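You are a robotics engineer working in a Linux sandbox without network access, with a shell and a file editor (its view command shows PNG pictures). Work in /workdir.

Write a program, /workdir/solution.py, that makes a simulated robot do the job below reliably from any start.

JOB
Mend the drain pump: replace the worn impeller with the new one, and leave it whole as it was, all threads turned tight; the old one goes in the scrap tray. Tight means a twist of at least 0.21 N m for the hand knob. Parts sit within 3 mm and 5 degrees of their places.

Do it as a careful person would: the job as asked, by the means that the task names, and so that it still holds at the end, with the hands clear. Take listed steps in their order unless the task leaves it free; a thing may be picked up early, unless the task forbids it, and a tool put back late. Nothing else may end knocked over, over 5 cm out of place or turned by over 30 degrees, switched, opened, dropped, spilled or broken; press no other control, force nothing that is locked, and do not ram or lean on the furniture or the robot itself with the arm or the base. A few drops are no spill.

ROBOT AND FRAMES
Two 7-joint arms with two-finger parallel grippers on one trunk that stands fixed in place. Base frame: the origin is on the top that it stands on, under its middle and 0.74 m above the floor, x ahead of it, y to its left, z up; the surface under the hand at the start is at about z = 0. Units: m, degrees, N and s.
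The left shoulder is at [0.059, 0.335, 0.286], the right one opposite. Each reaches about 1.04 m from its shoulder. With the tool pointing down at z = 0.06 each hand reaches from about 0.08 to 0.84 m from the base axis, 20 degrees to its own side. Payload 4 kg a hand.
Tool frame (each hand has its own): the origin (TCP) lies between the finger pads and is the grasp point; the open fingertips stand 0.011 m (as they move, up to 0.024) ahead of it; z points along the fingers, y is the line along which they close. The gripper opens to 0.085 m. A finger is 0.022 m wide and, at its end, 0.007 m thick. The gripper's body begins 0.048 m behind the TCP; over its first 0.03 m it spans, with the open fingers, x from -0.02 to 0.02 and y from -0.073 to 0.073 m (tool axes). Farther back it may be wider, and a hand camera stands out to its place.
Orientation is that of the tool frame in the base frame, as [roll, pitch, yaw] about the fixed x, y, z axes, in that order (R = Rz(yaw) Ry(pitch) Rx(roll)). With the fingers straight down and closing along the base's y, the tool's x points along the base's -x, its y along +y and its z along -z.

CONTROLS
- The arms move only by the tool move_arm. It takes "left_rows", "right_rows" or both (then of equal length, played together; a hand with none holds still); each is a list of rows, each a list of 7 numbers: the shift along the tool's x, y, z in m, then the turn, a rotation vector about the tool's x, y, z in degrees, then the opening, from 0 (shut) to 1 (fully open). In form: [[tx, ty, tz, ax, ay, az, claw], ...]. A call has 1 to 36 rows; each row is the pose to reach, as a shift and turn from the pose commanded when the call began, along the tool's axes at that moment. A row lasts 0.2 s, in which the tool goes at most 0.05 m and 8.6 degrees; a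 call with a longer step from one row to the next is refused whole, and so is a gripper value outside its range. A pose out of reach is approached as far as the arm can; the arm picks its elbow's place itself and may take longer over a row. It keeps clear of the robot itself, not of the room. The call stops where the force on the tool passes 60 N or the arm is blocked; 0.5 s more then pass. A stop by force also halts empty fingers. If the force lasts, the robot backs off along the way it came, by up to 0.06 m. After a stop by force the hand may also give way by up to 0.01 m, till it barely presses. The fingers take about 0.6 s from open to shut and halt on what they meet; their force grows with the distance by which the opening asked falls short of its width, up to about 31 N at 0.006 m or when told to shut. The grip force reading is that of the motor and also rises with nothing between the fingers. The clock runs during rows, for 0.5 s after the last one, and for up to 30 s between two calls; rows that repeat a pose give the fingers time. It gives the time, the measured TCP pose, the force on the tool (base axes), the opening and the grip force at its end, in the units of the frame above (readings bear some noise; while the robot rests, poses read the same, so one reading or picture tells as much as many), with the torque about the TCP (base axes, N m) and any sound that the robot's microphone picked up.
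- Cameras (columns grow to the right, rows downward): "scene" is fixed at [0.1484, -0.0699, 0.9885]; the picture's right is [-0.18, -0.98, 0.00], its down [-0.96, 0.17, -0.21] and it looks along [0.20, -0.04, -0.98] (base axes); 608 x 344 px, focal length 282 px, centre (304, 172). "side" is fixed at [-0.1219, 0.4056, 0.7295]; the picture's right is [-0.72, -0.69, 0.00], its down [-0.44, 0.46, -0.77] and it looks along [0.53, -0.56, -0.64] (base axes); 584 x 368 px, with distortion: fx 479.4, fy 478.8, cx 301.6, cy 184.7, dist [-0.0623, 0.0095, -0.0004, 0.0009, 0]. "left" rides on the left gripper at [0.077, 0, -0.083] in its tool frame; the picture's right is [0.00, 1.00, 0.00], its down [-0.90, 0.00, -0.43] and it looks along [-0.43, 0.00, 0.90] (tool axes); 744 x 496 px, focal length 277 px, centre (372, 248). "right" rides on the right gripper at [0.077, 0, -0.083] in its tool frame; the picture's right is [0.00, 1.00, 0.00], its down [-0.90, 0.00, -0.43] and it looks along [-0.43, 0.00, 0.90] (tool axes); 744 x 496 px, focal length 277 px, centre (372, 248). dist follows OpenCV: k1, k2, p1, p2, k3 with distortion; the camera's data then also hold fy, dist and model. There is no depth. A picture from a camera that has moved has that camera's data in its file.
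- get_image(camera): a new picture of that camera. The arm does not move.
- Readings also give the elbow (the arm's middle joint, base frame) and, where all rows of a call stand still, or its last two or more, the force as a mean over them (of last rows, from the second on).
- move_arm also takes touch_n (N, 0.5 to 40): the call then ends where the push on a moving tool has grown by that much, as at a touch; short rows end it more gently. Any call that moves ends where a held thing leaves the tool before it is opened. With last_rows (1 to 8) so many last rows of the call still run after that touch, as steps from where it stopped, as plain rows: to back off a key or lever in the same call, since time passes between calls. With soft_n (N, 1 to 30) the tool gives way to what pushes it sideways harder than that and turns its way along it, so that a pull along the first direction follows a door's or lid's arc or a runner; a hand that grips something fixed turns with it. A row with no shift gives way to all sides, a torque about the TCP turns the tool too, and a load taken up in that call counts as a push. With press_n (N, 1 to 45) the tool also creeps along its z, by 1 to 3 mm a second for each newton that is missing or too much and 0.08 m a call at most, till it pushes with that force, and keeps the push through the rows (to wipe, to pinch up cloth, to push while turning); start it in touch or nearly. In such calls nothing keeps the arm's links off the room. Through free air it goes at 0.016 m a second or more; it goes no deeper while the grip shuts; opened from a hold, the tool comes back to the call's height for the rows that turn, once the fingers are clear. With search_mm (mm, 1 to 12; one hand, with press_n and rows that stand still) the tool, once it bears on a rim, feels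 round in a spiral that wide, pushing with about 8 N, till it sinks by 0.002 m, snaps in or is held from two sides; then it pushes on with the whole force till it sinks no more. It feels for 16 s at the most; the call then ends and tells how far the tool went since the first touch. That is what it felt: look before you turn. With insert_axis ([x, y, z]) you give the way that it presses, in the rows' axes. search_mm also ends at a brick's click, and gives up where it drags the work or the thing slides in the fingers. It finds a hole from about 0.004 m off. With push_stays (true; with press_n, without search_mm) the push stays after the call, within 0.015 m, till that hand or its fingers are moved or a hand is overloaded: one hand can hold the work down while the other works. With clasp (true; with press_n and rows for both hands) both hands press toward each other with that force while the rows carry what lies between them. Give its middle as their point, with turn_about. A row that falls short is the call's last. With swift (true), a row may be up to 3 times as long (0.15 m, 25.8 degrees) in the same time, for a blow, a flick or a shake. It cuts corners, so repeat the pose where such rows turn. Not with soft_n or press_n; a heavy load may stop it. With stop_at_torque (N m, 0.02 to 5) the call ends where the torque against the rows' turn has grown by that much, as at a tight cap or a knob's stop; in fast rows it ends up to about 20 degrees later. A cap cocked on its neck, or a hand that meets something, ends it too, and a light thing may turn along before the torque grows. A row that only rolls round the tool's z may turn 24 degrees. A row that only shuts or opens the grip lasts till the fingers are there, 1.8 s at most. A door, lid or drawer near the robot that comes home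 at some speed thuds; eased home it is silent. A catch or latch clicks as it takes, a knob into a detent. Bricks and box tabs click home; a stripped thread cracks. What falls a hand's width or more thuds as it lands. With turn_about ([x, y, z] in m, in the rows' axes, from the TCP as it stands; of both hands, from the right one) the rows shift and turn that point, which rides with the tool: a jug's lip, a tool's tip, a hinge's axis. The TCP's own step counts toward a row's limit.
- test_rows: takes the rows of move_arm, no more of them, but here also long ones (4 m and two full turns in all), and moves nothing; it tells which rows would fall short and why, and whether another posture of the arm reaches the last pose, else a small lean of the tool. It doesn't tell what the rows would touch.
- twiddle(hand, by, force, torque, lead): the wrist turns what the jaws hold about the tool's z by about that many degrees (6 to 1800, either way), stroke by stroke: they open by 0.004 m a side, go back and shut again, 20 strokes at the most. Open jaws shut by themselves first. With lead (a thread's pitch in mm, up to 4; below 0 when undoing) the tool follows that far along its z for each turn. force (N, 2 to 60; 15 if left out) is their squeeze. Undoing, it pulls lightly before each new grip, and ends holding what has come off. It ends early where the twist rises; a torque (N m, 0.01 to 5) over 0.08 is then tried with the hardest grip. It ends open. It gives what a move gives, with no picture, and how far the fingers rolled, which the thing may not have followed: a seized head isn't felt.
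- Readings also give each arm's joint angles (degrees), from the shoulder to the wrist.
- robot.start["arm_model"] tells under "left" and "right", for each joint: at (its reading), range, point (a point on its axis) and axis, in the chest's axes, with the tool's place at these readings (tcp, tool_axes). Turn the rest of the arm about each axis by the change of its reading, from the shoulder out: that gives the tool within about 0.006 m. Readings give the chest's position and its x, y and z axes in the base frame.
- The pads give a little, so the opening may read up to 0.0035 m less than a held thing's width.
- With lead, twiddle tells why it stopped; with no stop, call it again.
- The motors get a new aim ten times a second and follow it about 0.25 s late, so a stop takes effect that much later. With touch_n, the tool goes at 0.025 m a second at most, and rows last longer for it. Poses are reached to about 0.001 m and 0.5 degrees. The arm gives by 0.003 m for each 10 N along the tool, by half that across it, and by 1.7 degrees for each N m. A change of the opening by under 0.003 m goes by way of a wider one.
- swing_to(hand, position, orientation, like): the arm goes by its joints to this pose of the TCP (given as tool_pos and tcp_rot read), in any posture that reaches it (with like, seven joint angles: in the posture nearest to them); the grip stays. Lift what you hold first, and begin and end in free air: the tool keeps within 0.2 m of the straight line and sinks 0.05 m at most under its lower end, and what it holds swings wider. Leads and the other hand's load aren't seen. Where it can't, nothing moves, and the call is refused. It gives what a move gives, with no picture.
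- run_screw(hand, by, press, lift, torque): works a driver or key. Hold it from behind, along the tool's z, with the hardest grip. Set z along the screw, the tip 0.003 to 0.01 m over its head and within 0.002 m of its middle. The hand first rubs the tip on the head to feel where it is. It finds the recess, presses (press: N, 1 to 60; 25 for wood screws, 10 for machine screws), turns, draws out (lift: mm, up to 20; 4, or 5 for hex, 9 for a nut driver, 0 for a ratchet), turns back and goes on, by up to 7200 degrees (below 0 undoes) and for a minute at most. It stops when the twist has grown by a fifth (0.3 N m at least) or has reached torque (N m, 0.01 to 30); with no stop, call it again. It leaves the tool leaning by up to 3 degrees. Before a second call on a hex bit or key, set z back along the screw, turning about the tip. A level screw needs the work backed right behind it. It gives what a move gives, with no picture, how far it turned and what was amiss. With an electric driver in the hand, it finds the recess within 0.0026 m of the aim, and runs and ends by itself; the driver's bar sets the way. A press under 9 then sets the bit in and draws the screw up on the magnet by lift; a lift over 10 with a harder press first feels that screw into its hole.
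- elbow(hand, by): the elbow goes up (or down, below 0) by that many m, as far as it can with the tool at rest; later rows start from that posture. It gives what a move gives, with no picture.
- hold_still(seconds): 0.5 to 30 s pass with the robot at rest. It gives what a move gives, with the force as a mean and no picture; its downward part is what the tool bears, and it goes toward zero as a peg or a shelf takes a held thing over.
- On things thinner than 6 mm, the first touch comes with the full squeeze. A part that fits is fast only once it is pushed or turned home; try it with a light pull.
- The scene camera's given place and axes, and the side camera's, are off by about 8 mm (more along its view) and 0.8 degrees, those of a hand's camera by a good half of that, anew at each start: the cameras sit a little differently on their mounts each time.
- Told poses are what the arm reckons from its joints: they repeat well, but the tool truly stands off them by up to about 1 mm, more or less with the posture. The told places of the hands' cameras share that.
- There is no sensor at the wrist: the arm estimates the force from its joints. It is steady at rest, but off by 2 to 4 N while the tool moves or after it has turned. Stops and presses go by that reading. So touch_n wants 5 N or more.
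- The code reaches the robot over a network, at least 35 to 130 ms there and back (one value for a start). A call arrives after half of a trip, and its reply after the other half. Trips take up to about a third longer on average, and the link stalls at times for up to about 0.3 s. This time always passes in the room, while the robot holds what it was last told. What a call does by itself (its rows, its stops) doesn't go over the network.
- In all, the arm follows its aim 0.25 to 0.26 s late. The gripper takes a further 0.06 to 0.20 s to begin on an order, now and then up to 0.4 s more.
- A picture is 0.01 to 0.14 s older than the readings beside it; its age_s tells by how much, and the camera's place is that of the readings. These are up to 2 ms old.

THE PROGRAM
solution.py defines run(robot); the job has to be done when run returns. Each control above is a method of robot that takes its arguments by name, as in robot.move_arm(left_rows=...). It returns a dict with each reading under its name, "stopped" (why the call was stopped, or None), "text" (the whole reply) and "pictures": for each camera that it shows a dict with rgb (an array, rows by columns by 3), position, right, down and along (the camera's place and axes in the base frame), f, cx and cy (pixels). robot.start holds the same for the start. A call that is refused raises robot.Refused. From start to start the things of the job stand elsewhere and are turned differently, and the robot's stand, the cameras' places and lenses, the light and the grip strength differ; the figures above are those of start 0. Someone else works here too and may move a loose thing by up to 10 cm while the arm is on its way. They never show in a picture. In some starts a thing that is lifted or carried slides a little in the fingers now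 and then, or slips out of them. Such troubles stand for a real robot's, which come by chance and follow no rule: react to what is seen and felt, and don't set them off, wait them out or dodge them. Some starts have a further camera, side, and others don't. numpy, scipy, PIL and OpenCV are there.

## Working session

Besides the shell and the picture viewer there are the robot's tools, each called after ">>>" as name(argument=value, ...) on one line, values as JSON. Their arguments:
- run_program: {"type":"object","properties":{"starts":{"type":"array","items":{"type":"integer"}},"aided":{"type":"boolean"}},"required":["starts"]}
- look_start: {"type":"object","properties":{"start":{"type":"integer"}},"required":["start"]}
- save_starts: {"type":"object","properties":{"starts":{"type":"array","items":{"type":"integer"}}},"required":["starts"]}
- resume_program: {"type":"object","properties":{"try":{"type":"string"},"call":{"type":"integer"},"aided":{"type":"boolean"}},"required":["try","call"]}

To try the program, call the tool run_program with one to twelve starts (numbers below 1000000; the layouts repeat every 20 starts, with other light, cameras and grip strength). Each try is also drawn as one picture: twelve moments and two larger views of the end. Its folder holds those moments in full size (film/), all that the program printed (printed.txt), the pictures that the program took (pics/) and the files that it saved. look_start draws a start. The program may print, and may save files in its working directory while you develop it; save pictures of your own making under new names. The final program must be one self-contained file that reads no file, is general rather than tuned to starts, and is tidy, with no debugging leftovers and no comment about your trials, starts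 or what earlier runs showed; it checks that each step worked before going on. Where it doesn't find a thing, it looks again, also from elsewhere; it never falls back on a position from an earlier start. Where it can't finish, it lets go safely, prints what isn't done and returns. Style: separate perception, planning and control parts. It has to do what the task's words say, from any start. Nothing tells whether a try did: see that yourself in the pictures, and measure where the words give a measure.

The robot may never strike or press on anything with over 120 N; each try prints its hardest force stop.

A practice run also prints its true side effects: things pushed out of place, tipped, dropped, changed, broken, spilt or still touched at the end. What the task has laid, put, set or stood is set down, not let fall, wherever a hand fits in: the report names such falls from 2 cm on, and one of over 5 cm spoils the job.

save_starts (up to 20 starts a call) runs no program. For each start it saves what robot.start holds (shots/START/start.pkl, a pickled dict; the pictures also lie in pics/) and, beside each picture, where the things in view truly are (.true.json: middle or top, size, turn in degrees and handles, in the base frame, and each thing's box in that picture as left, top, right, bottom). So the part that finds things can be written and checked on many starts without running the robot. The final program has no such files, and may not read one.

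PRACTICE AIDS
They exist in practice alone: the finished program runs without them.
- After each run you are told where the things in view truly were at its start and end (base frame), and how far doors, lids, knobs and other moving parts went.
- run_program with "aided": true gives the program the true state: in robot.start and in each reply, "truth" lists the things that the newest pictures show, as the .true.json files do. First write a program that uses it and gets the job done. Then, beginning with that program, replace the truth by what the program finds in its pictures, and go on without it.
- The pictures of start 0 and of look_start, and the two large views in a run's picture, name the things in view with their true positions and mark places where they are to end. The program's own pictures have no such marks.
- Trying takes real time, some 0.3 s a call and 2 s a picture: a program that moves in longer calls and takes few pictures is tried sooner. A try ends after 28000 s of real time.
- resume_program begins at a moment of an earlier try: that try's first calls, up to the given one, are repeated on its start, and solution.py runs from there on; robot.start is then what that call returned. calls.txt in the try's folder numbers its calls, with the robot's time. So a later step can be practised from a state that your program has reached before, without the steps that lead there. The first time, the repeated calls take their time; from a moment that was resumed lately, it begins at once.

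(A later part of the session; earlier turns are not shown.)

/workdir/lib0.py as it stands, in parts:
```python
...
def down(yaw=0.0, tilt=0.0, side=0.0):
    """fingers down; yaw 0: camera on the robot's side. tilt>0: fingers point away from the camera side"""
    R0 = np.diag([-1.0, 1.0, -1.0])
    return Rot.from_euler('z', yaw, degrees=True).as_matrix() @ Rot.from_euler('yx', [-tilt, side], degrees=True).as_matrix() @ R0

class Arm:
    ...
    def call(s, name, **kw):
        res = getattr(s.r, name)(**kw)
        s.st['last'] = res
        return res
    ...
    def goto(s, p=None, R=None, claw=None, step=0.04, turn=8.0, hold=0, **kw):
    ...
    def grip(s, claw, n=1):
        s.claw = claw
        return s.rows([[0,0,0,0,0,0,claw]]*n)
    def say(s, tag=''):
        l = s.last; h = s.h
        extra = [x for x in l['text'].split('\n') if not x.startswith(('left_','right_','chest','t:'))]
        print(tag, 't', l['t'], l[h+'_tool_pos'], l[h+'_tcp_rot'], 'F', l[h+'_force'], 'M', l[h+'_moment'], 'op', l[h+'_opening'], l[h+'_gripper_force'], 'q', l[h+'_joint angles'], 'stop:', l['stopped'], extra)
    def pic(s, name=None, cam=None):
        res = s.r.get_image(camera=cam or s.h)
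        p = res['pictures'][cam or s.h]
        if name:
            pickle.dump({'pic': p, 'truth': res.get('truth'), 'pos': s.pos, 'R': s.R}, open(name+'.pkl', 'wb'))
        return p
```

View /workdir/v/a.png

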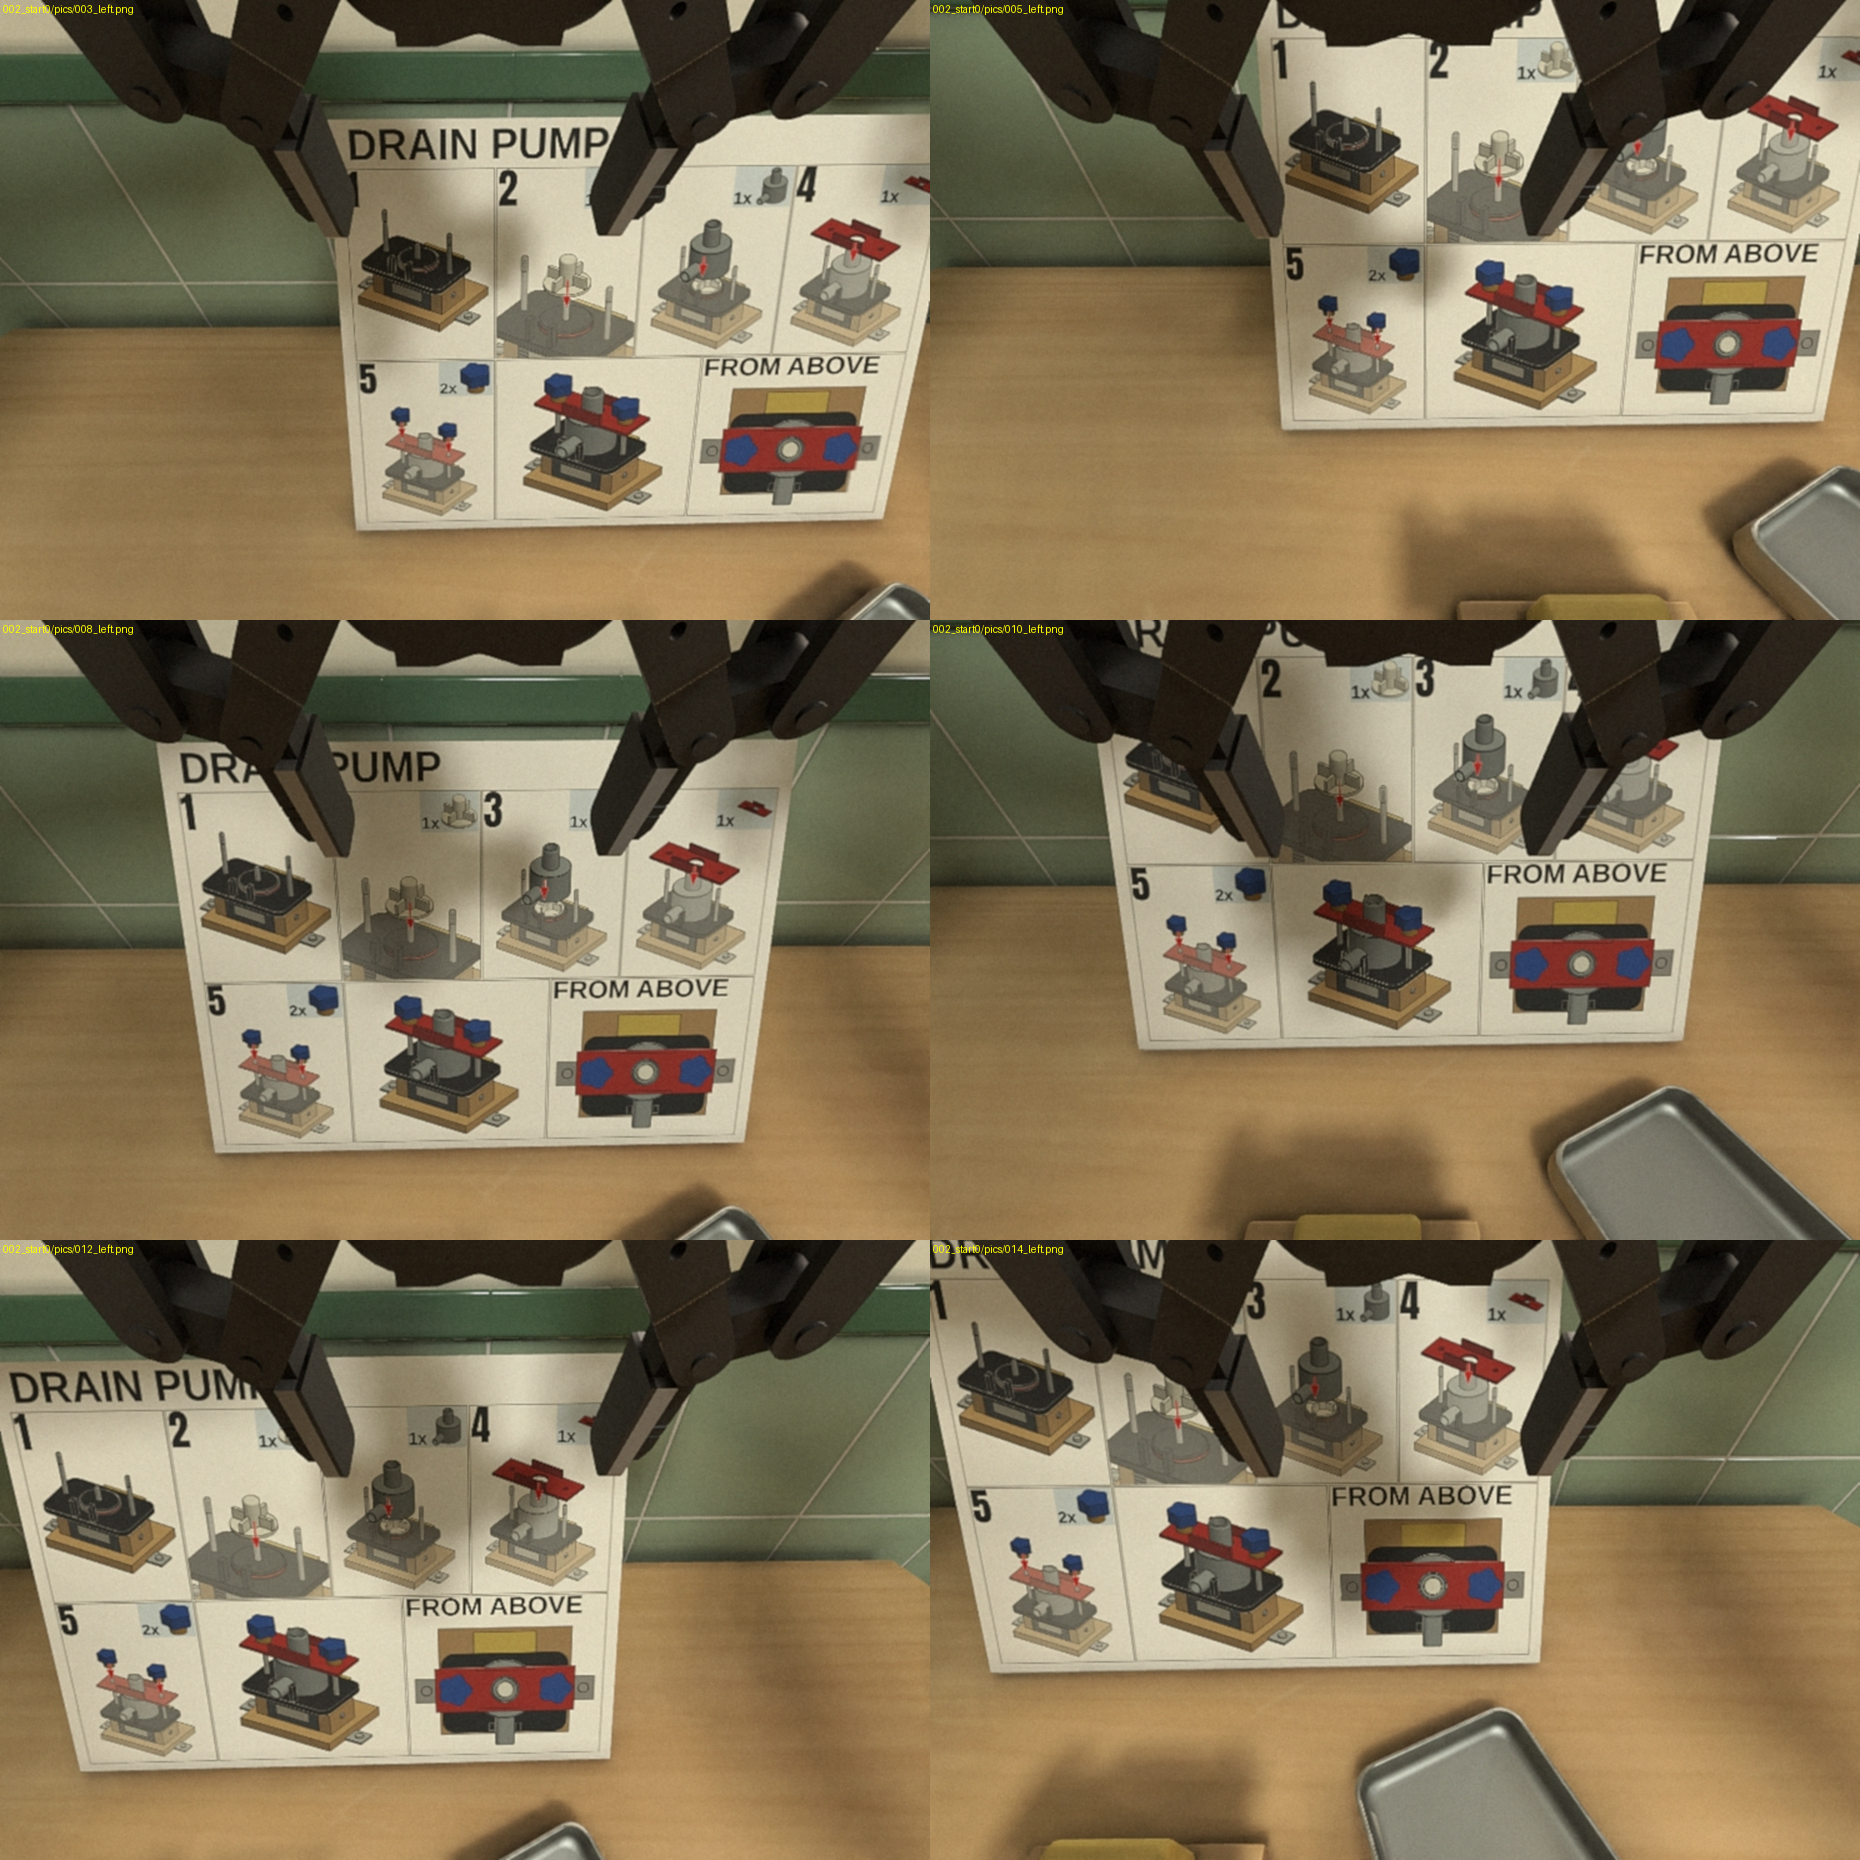

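View /workdir/v/b.png

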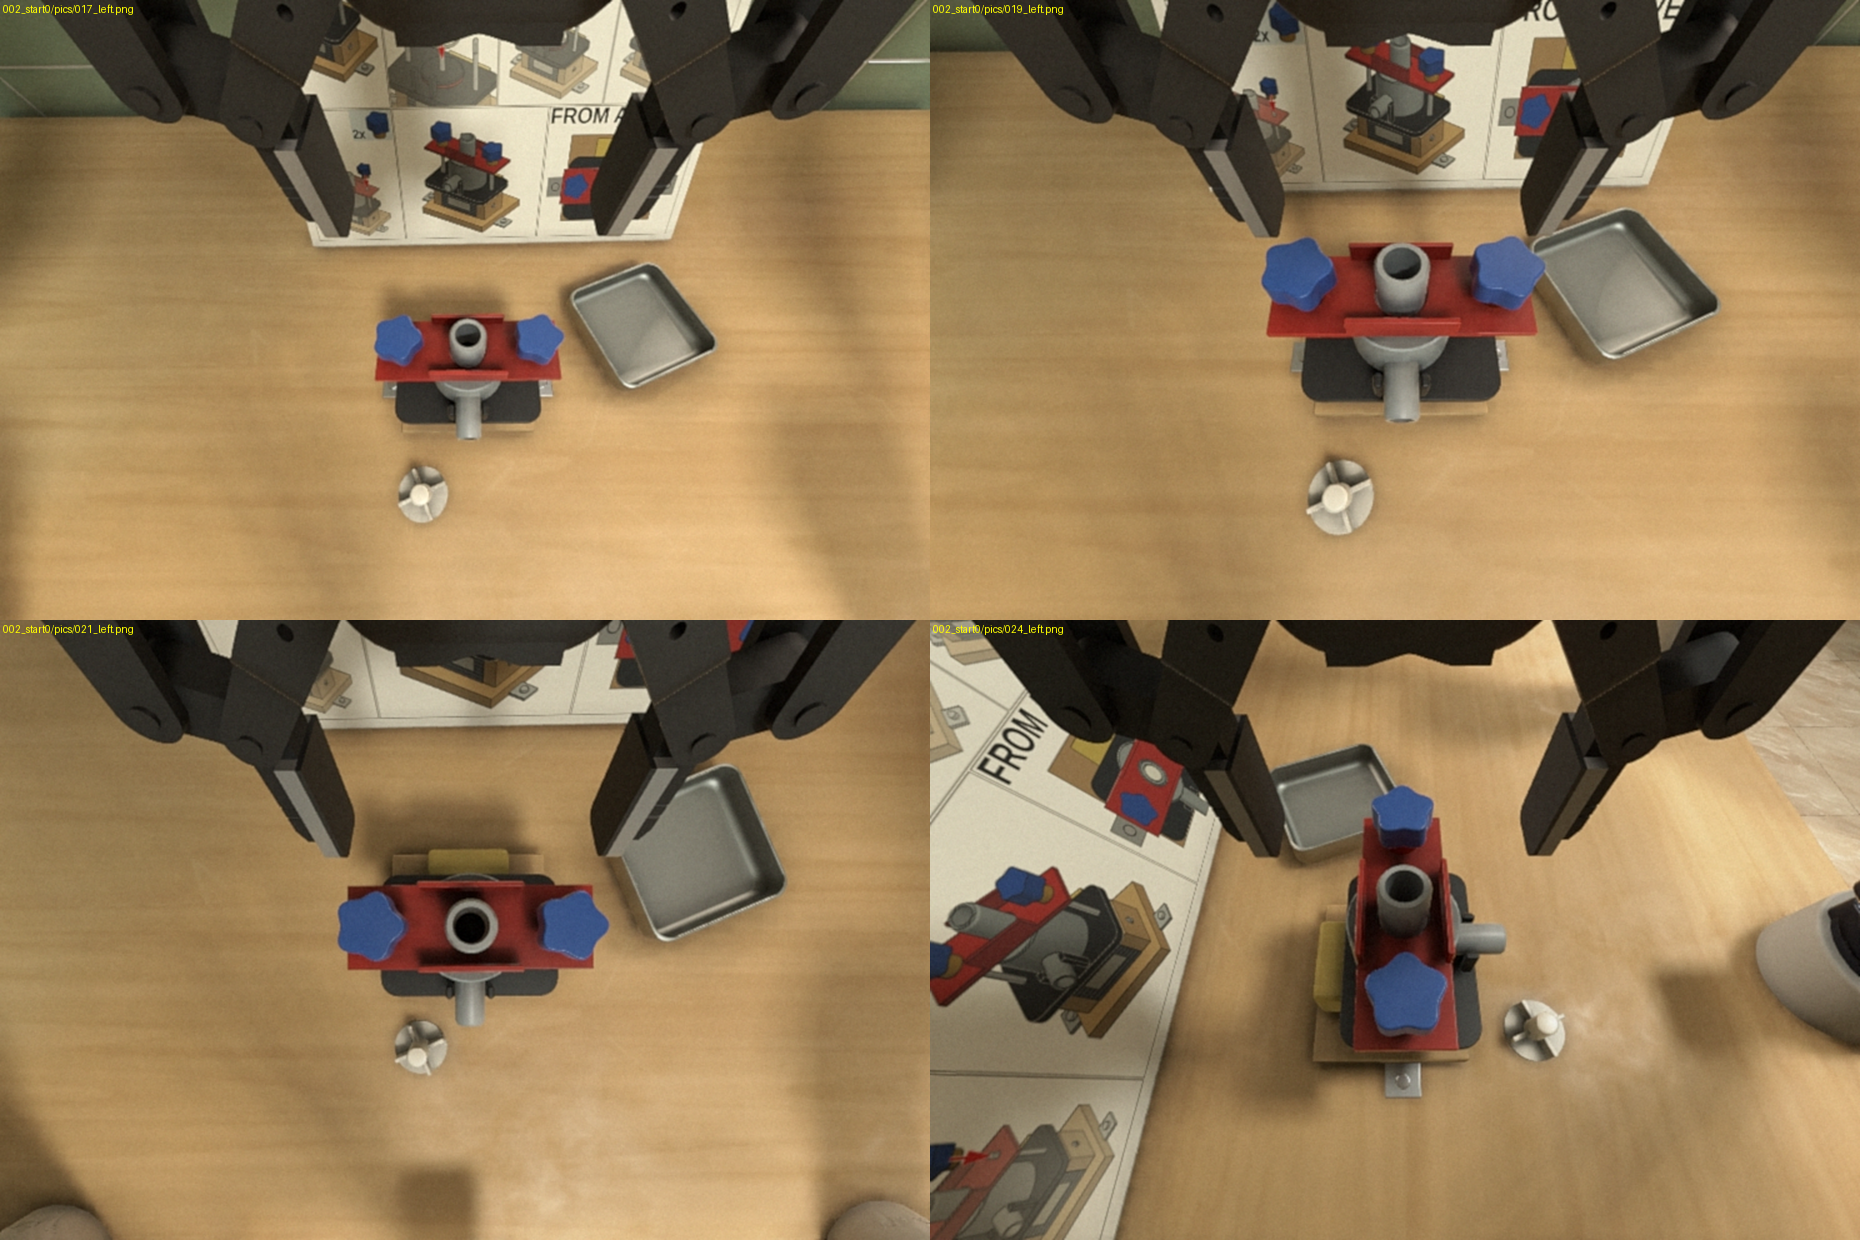

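View /workdir/v/c.png

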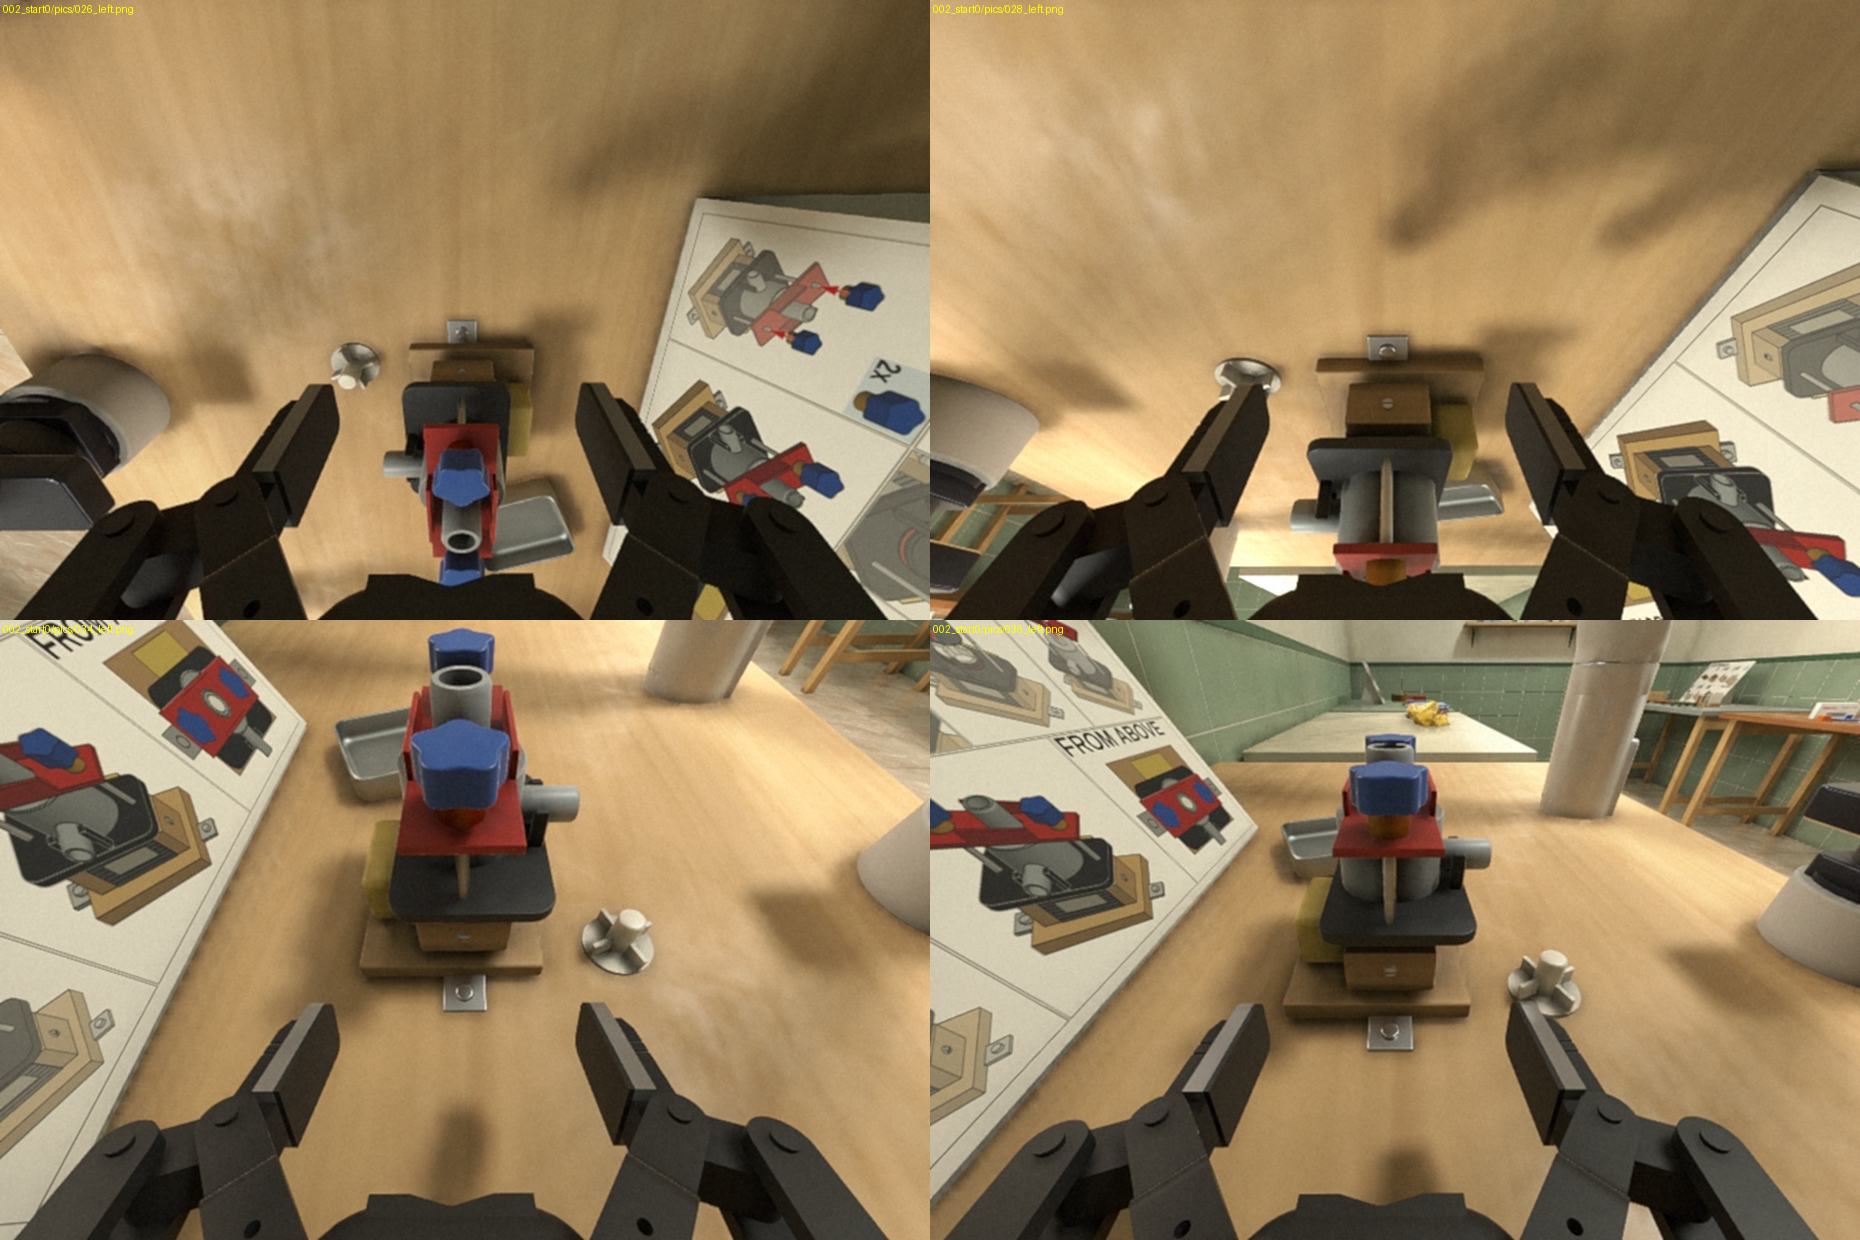

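```bash
cd /workdir; cat > e2.py <<'EOF'
def run(robot):
    st={'last':robot.start}
    L,Rr=Arm(robot,'left',st),Arm(robot,'right',st)
    L.goto([0.325,0.046,0.18],down(0,0),claw=0.55); L.say('above')
    for i in range(3):
        L.call('hold_still',seconds=0.5); L.say('hold')
    L.goto([0.325,0.046,0.139],down(0,0),step=0.01); L.say('down')
    for i in range(2):
        L.call('hold_still',seconds=0.5); L.say('hold')
    L.goto([0.325,0.046,0.139],down(0,0),step=0.01); L.say('fix')
    L.call('hold_still',seconds=0.5); L.say('hold')
    L.pic()
    L.grip(0.0); L.say('grip')
    L.call('hold_still',seconds=0.5); L.say('hold')
    L.pic()
    L.grip(0.48); L.say('open')
    for i in range(3):
        res=L.call('twiddle',hand='left',by=-1800,force=30,lead=-1.0,torque=0.6); L.say('twiddle')
        if L.opening<0.034: break
    L.pic()
    L.claw=0 if L.opening<0.034 else 0.5
    L.goto(L.pos+[0,0,0.03],step=0.004,touch_n=10); L.say('lift')
    L.pic()
EOF
cat lib0.py e2.py > solution.py
```

```text
(no output)
```

>>> run_program(starts=[0], aided=true)

```text
start 0: the program ran to its end; ended at 226 s after 20 calls; force stops 0; side effects: bomba knob0 is still touched; picture: runs/003_start0/film.png
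truly, at the start (base frame, m): new impeller middle [0.231, 0.039, 0.014], turned -157.0 degrees; pump housing middle [0.311, 0.0, 0.094], turned -90.0 degrees; clamp plate middle [0.325, 0.0, 0.108], turned -90.0 degrees; hand knob middle [0.325, 0.046, 0.116], turned -90.0 degrees; hand knob middle [0.325, -0.046, 0.116], turned -90.0 degrees; bomba scrap top [0.383, -0.173, 0.004], turned 22.0 degrees; leaflet middle [0.588, -0.029, 0.133], turned -89.0 degrees; scrap tray middle [0.383, -0.173, 0.012], turned 22.0 degrees
truly, at the end (base frame, m): new impeller middle [0.231, 0.039, 0.014], turned -157.0 degrees; pump housing middle [0.311, 0.0, 0.094], turned -90.0 degrees; clamp plate middle [0.325, 0.0, 0.108], turned -90.0 degrees; hand knob middle [0.325, 0.047, 0.158], turned 89.0 degrees; hand knob middle [0.325, -0.046, 0.116], turned -90.0 degrees; bomba scrap top [0.383, -0.173, 0.004], turned 22.0 degrees; leaflet middle [0.588, -0.029, 0.133], turned -89.0 degrees; scrap tray middle [0.383, -0.173, 0.012], turned 22.0 degrees
left joints allow a turn about the tool's z of: [110.0, -360.0]"]
hold t 7.5 [0.3249, 0.0444, 0.1442] [-179.2, 0.1, 179.8] F [-1.4, 1.6, 10.1] M [-0.46, 0.14, -0.09] op 0.0484 1.7 q [12.8, 31.2, -47.9, 110.7, 29.4, 50.3, 104.4] stop: None []
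hold t 8.6 [0.3249, 0.0444, 0.1442] [-179.2, 0.1, 179.8] F [-1.3, 1.6, 10.2] M [-0.51, 0.15, -0.07] op 0.0484 1.7 q [12.8, 31.2, -47.9, 110.7, 29.4, 50.3, 104.4] stop: None []
fix t 9.3 [0.3247, 0.0424, 0.1433] [-179.1, 0.3, 179.9] F [-2.1, -1.2, 19.0] M [-0.91, 0.2, -0.08] op 0.0496 4.9 q [13.3, 31.2, -47.7, 110.7, 29.6, 50.1, 103.9] stop: None ["left joints allow a turn about the tool's z of: [110.0, -360.0]"]
hold t 10.4 [0.3247, 0.0425, 0.1433] [-179.0, 0.2, 179.9] F [-1.9, -1.0, 19.2] M [-0.93, 0.14, -0.1] op 0.0496 5.0 q [13.2, 31.2, -47.8, 110.8, 29.6, 50.0, 104.0] stop: None []
grip t 12.1 [0.325, 0.0463, 0.1433] [179.4, 0.1, -179.9] F [-4.3, 2.3, 22.0] M [-0.02, 0.07, -0.02] op 0.0316 30.5 q [14.0, 31.6, -47.2, 110.0, 29.7, 51.8, 103.6] stop: None ["left joints allow a turn about the tool's z of: [110.0, -360.0]"]
hold t 13.1 [0.3251, 0.0463, 0.1433] [179.5, 0.0, -179.9] F [-4.3, 2.4, 22.4] M [-0.03, 0.04, -0.04] op 0.0316 30.5 q [14.0, 31.6, -47.3, 110.0, 29.7, 51.8, 103.7] stop: None []
open t 14.6 [0.325, 0.0464, 0.1431] [179.5, 0.0, -179.9] F [0.2, -0.1, -1.0] M [0.15, -0.05, 0.05] op 0.0412 0.1 q [14.0, 31.6, -47.3, 110.0, 29.7, 51.8, 103.7] stop: None ["left joints allow a turn about the tool's z of: [110.0, -360.0]"]
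twiddle t 79.2 [0.3248, 0.0462, 0.1467] [-179.2, -0.6, 130.4] F [1.5, 2.5, -2.3] M [-0.47, 0.24, -0.14] op 0.0473 0.1 q [68.4, 24.5, 30.1, 111.5, -17.0, 49.0, -159.6] stop: None ['fingers rolled: -850.0', 'strokes: 5']
twiddle t 153.8 [0.325, 0.0465, 0.1497] [-179.7, -1.0, -179.6] F [-0.5, -0.3, -1.9] M [0.15, -0.24, -0.11] op 0.0473 0.1 q [95.9, 45.4, 81.8, 112.3, -49.3, 69.9, -175.2] stop: None ['fingers rolled: -770.0', 'strokes: 5']
twiddle t 223.8 [0.3247, 0.0466, 0.1573] [-179.5, -0.5, -179.9] F [0.8, -0.6, -0.3] M [0.11, 0.14, -0.16] op 0.0316 31.0 q [97.5, 48.1, 87.1, 112.3, -51.4, 73.8, -172.3] stop: it has come off its thread and is still held ['fingers rolled: -720.0', 'strokes: 5', 'stopped: it has come off its thread and is still held']
lift t 226.0 [0.3245, 0.0467, 0.1875] [-179.5, -0.5, -179.9] F [0.0, -0.2, -1.0] M [0.09, -0.09, 0.03] op 0.0316 30.9 q [99.0, 51.3, 96.0, 109.7, -52.0, 82.9, -170.0] stop: None ["left joints allow a turn about the tool's z of: [360.0, -20.0]"]
```

```bash
cd /workdir; D=$(ls -d runs/* | tail -1); cat $D/printed.txt; ls $D/pics
```

```text
above t 1.8 [0.3249, 0.0458, 0.1798] [179.8, -0.1, -180.0] F [0.7, 1.4, -0.8] M [-0.12, 0.0, 0.06] op 0.0473 0.1 q [11.2, 28.3, -50.3, 107.0, 25.8, 57.1, 107.2] stop: None ["left joints allow a turn about the tool's z of: [110.0, -360.0]"]
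hold t 2.8 [0.3252, 0.0459, 0.1803] [-180.0, -0.1, 180.0] F [0.5, 1.1, -1.2] M [-0.21, -0.05, -0.12] op 0.0473 0.1 q [11.0, 28.2, -50.5, 107.1, 25.7, 56.9, 107.4] stop: None []
hold t 3.9 [0.3252, 0.0459, 0.1802] [-180.0, -0.1, 180.0] F [0.5, 1.1, -1.2] M [-0.15, -0.02, -0.11] op 0.0473 0.0 q [11.0, 28.2, -50.5, 107.1, 25.7, 57.0, 107.4] stop: None []
hold t 4.9 [0.3252, 0.0459, 0.1802] [-180.0, -0.1, 180.0] F [0.6, 1.3, -1.2] M [-0.19, 0.02, -0.1] op 0.0473 0.1 q [11.0, 28.2, -50.5, 107.1, 25.7, 57.0, 107.4] stop: None []
down t 6.5 [0.3248, 0.0445, 0.1444] [-179.4, 0.1, 179.9] F [-1.0, 1.8, 9.3] M [-0.33, 0.09, -0.07] op 0.0481 1.6 q [13.0, 31.2, -47.8, 110.6, 29.4, 50.6, 104.2] stop: None ["left joints allow a turn about the tool's z of: [110.0, -360.0]"]
hold t 7.5 [0.3249, 0.0444, 0.1442] [-179.2, 0.1, 179.8] F [-1.4, 1.6, 10.1] M [-0.46, 0.14, -0.09] op 0.0484 1.7 q [12.8, 31.2, -47.9, 110.7, 29.4, 50.3, 104.4] stop: None []
hold t 8.6 [0.3249, 0.0444, 0.1442] [-179.2, 0.1, 179.8] F [-1.3, 1.6, 10.2] M [-0.51, 0.15, -0.07] op 0.0484 1.7 q [12.8, 31.2, -47.9, 110.7, 29.4, 50.3, 104.4] stop: None []
fix t 9.3 [0.3247, 0.0424, 0.1433] [-179.1, 0.3, 179.9] F [-2.1, -1.2, 19.0] M [-0.91, 0.2, -0.08] op 0.0496 4.9 q [13.3, 31.2, -47.7, 110.7, 29.6, 50.1, 103.9] stop: None ["left joints allow a turn about the tool's z of: [110.0, -360.0]"]
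hold t 10.4 [0.3247, 0.0425, 0.1433] [-179.0, 0.2, 179.9] F [-1.9, -1.0, 19.2] M [-0.93, 0.14, -0.1] op 0.0496 5.0 q [13.2, 31.2, -47.8, 110.8, 29.6, 50.0, 104.0] stop: None []
grip t 12.1 [0.325, 0.0463, 0.1433] [179.4, 0.1, -179.9] F [-4.3, 2.3, 22.0] M [-0.02, 0.07, -0.02] op 0.0316 30.5 q [14.0, 31.6, -47.2, 110.0, 29.7, 51.8, 103.6] stop: None ["left joints allow a turn about the tool's z of: [110.0, -360.0]"]
hold t 13.1 [0.3251, 0.0463, 0.1433] [179.5, 0.0, -179.9] F [-4.3, 2.4, 22.4] M [-0.03, 0.04, -0.04] op 0.0316 30.5 q [14.0, 31.6, -47.3, 110.0, 29.7, 51.8, 103.7] stop: None []
open t 14.6 [0.325, 0.0464, 0.1431] [179.5, 0.0, -179.9] F [0.2, -0.1, -1.0] M [0.15, -0.05, 0.05] op 0.0412 0.1 q [14.0, 31.6, -47.3, 110.0, 29.7, 51.8, 103.7] stop: None ["left joints allow a turn about the tool's z of: [110.0, -360.0]"]
twiddle t 79.2 [0.3248, 0.0462, 0.1467] [-179.2, -0.6, 130.4] F [1.5, 2.5, -2.3] M [-0.47, 0.24, -0.14] op 0.0473 0.1 q [68.4, 24.5, 30.1, 111.5, -17.0, 49.0, -159.6] stop: None ['fingers rolled: -850.0', 'strokes: 5']
twiddle t 153.8 [0.325, 0.0465, 0.1497] [-179.7, -1.0, -179.6] F [-0.5, -0.3, -1.9] M [0.15, -0.24, -0.11] op 0.0473 0.1 q [95.9, 45.4, 81.8, 112.3, -49.3, 69.9, -175.2] stop: None ['fingers rolled: -770.0', 'strokes: 5']
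twiddle t 223.8 [0.3247, 0.0466, 0.1573] [-179.5, -0.5, -179.9] F [0.8, -0.6, -0.3] M [0.11, 0.14, -0.16] op 0.0316 31.0 q [97.5, 48.1, 87.1, 112.3, -51.4, 73.8, -172.3] stop: it has come off its thread and is still held ['fingers rolled: -720.0', 'strokes: 5', 'stopped: it has come off its thread and is still held']
lift t 226.0 [0.3245, 0.0467, 0.1875] [-179.5, -0.5, -179.9] F [0.0, -0.2, -1.0] M [0.09, -0.09, 0.03] op 0.0316 30.9 q [99.0, 51.3, 96.0, 109.7, -52.0, 82.9, -170.0] stop: None ["left joints allow a turn about the tool's z of: [360.0, -20.0]"]
000_left.json
000_left.png
000_right.json
000_right.png
000_scene.json
000_scene.png
000_side.json
000_side.png
011_left.json
011_left.png
015_left.json
015_left.png
023_left.json
023_left.png
025_left.json
025_left.png
```

```bash
cd /workdir; cat > lib1.py <<'EOF'
import numpy as np, cv2, pickle
from scipy.spatial.transform import Rotation as Rot

def Rz(a): return Rot.from_euler('z', a, degrees=True).as_matrix()
def down(yaw=0.0, tilt=0.0, side=0.0):
    R0 = np.diag([-1.0, 1.0, -1.0])
    return Rz(yaw) @ Rot.from_euler('yx', [-tilt, side], degrees=True).as_matrix() @ R0

class Arm:
    def __init__(s, robot, hand, st):
        s.r, s.h, s.st = robot, hand, st
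        s.claw = min(1.0, st['last'][hand+'_opening']/0.085)
        s.sync(); s.yaw=np.degrees(np.arctan2(-s.R[0,1],s.R[1,1])); s.tilt=0
    def sync(s): s.cp, s.cR = s.pos, s.R
    @property
    def last(s): return s.st['last']
    @property
    def pos(s): return np.array(s.last[s.h+'_tool_pos'])
    @property
    def R(s): return Rot.from_euler('xyz', s.last[s.h+'_tcp_rot'], degrees=True).as_matrix()
    @property
    def opening(s): return s.last[s.h+'_opening']
    @property
    def force(s): return np.array(s.last[s.h+'_force'])
    @property
    def q(s): return np.array(s.last[s.h+'_joint angles'])
    def call(s, name, **kw):
        res = getattr(s.r, name)(**kw)
        s.st['last'] = res
        return res
    def rows(s, rows, **kw):
        res = s.call('move_arm', **{s.h+'_rows': [[float(v) for v in r] for r in rows]}, **kw)
        if res['stopped'] or 'press_n' in kw or 'soft_n' in kw: s.sync()
        else:
            r=np.array(rows[-1],float)
            s.cp = s.cp + s.cR@r[:3]; s.cR = s.cR@Rot.from_rotvec(r[3:6],degrees=True).as_matrix()
        return res
    def play(s, poses, **kw):
        for i in range(0,len(poses),36):
            rows=[[*(s.cR.T@(p-s.cp)), *Rot.from_matrix(s.cR.T@R).as_rotvec(degrees=True), c] for p,R,c in poses[i:i+36]]
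            res=s.rows(rows, **kw)
            if res['stopped']: break
        return res
    def goto(s, p=None, yaw=None, tilt=0, w=None, step=0.04, turn=8.0, hold=0, **kw):
        if w is not None: s.claw = min(1,w/0.085)
        p = s.cp if p is None else np.array(p, float)
        yaw = s.yaw if yaw is None else yaw
        n = max(1, int(np.ceil(max(np.linalg.norm(p-s.cp)/step, np.hypot(yaw-s.yaw,tilt-s.tilt)/turn)-1e-6)))
        poses=[(s.cp+(p-s.cp)*k/n, down(s.yaw+(yaw-s.yaw)*k/n, s.tilt+(tilt-s.tilt)*k/n), s.claw) for k in range(1,n+1)]
        poses+=[poses[-1]]*hold
        s.yaw,s.tilt=yaw,tilt
        res=s.play(poses, **kw)
        if res['stopped']:
            y=np.degrees(np.arctan2(-s.R[0,1],s.R[1,1])); s.yaw=yaw+(y-yaw+180)%360-180
        return res
    def grip(s, w, n=1):
        s.claw = min(1,w/0.085)
        return s.rows([[0,0,0,0,0,0,s.claw]]*n)
    def say(s, tag=''):
        l = s.last; h = s.h
        extra = [x for x in l['text'].split('\n') if not x.startswith(('left','right','chest','t:'))]
        print(tag, 't', l['t'], l[h+'_tool_pos'], 'e',np.round((s.pos-s.cp)*1000,1), l[h+'_tcp_rot'], 'F', l[h+'_force'], 'M', l[h+'_moment'], 'op', l[h+'_opening'], l[h+'_gripper_force'], 'q', np.round(s.q).astype(int), extra)
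    def pic(s, show=(), cam=None):
        res = s.r.get_image(camera=cam or s.h)
        s.st['truth']=res.get('truth')
        for t in res.get('truth') or []:
            if any(n in t['name'] for n in show): print('   T',t)
        return res['pictures'][cam or s.h]
def thing(truth,name):
    return [t for t in truth if t['name']==name]
EOF
cat > e3.py <<'EOF'
def run(robot):
    st={'last':robot.start}
    L,Rr=Arm(robot,'left',st),Arm(robot,'right',st)
    c=np.array(thing(robot.start['truth'],'clamp plate')[0]['centre']); c[2]=0
    A,B=(L,Rr) if c[1]<0.01 else (Rr,L)
    sw = c[0]<0.3
    sg=1 if B is L else -1
    B.goto([0.3,sg*0.55,0.38]); B.say('park')
    k=c+[0,0.046,0]
    A.goto(k+[0,0,0.2],w=0.042); A.say('above')
    mid=90
    A.goto(k+[0,0,0.2],yaw=mid-144,turn=24); A.say('turn')
    A.goto(k+[0,0,0.143],step=0.02); A.say('down')
    z=0.143
    for i in range(3):
        A.grip(0); A.say('grip')
        A.goto(yaw=mid+144,turn=24 if not sw else 25,**({'swift':True} if sw else {})); A.say('undo')
        A.goto(k+[0,0,z+0.003]); A.say('pull')
        z+=0.0008
        A.goto(k+[0,0,z],w=0.040); A.say('open')
        A.goto(yaw=mid-144,turn=24); A.say('back')
    A.pic(['knob'])
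    try:
        A.goto(yaw=mid+144,turn=48,swift=True); A.say('swift48')
    except robot.Refused as e: print(e)
    try:
        A.goto(A.cp+[0,0,0.001],yaw=A.yaw+24*(1 if A.yaw<90 else -1),turn=24); A.say('roll+z')
    except robot.Refused as e: print(e)
EOF
cat lib1.py e3.py > solution.py
```

```text
(no output)
```

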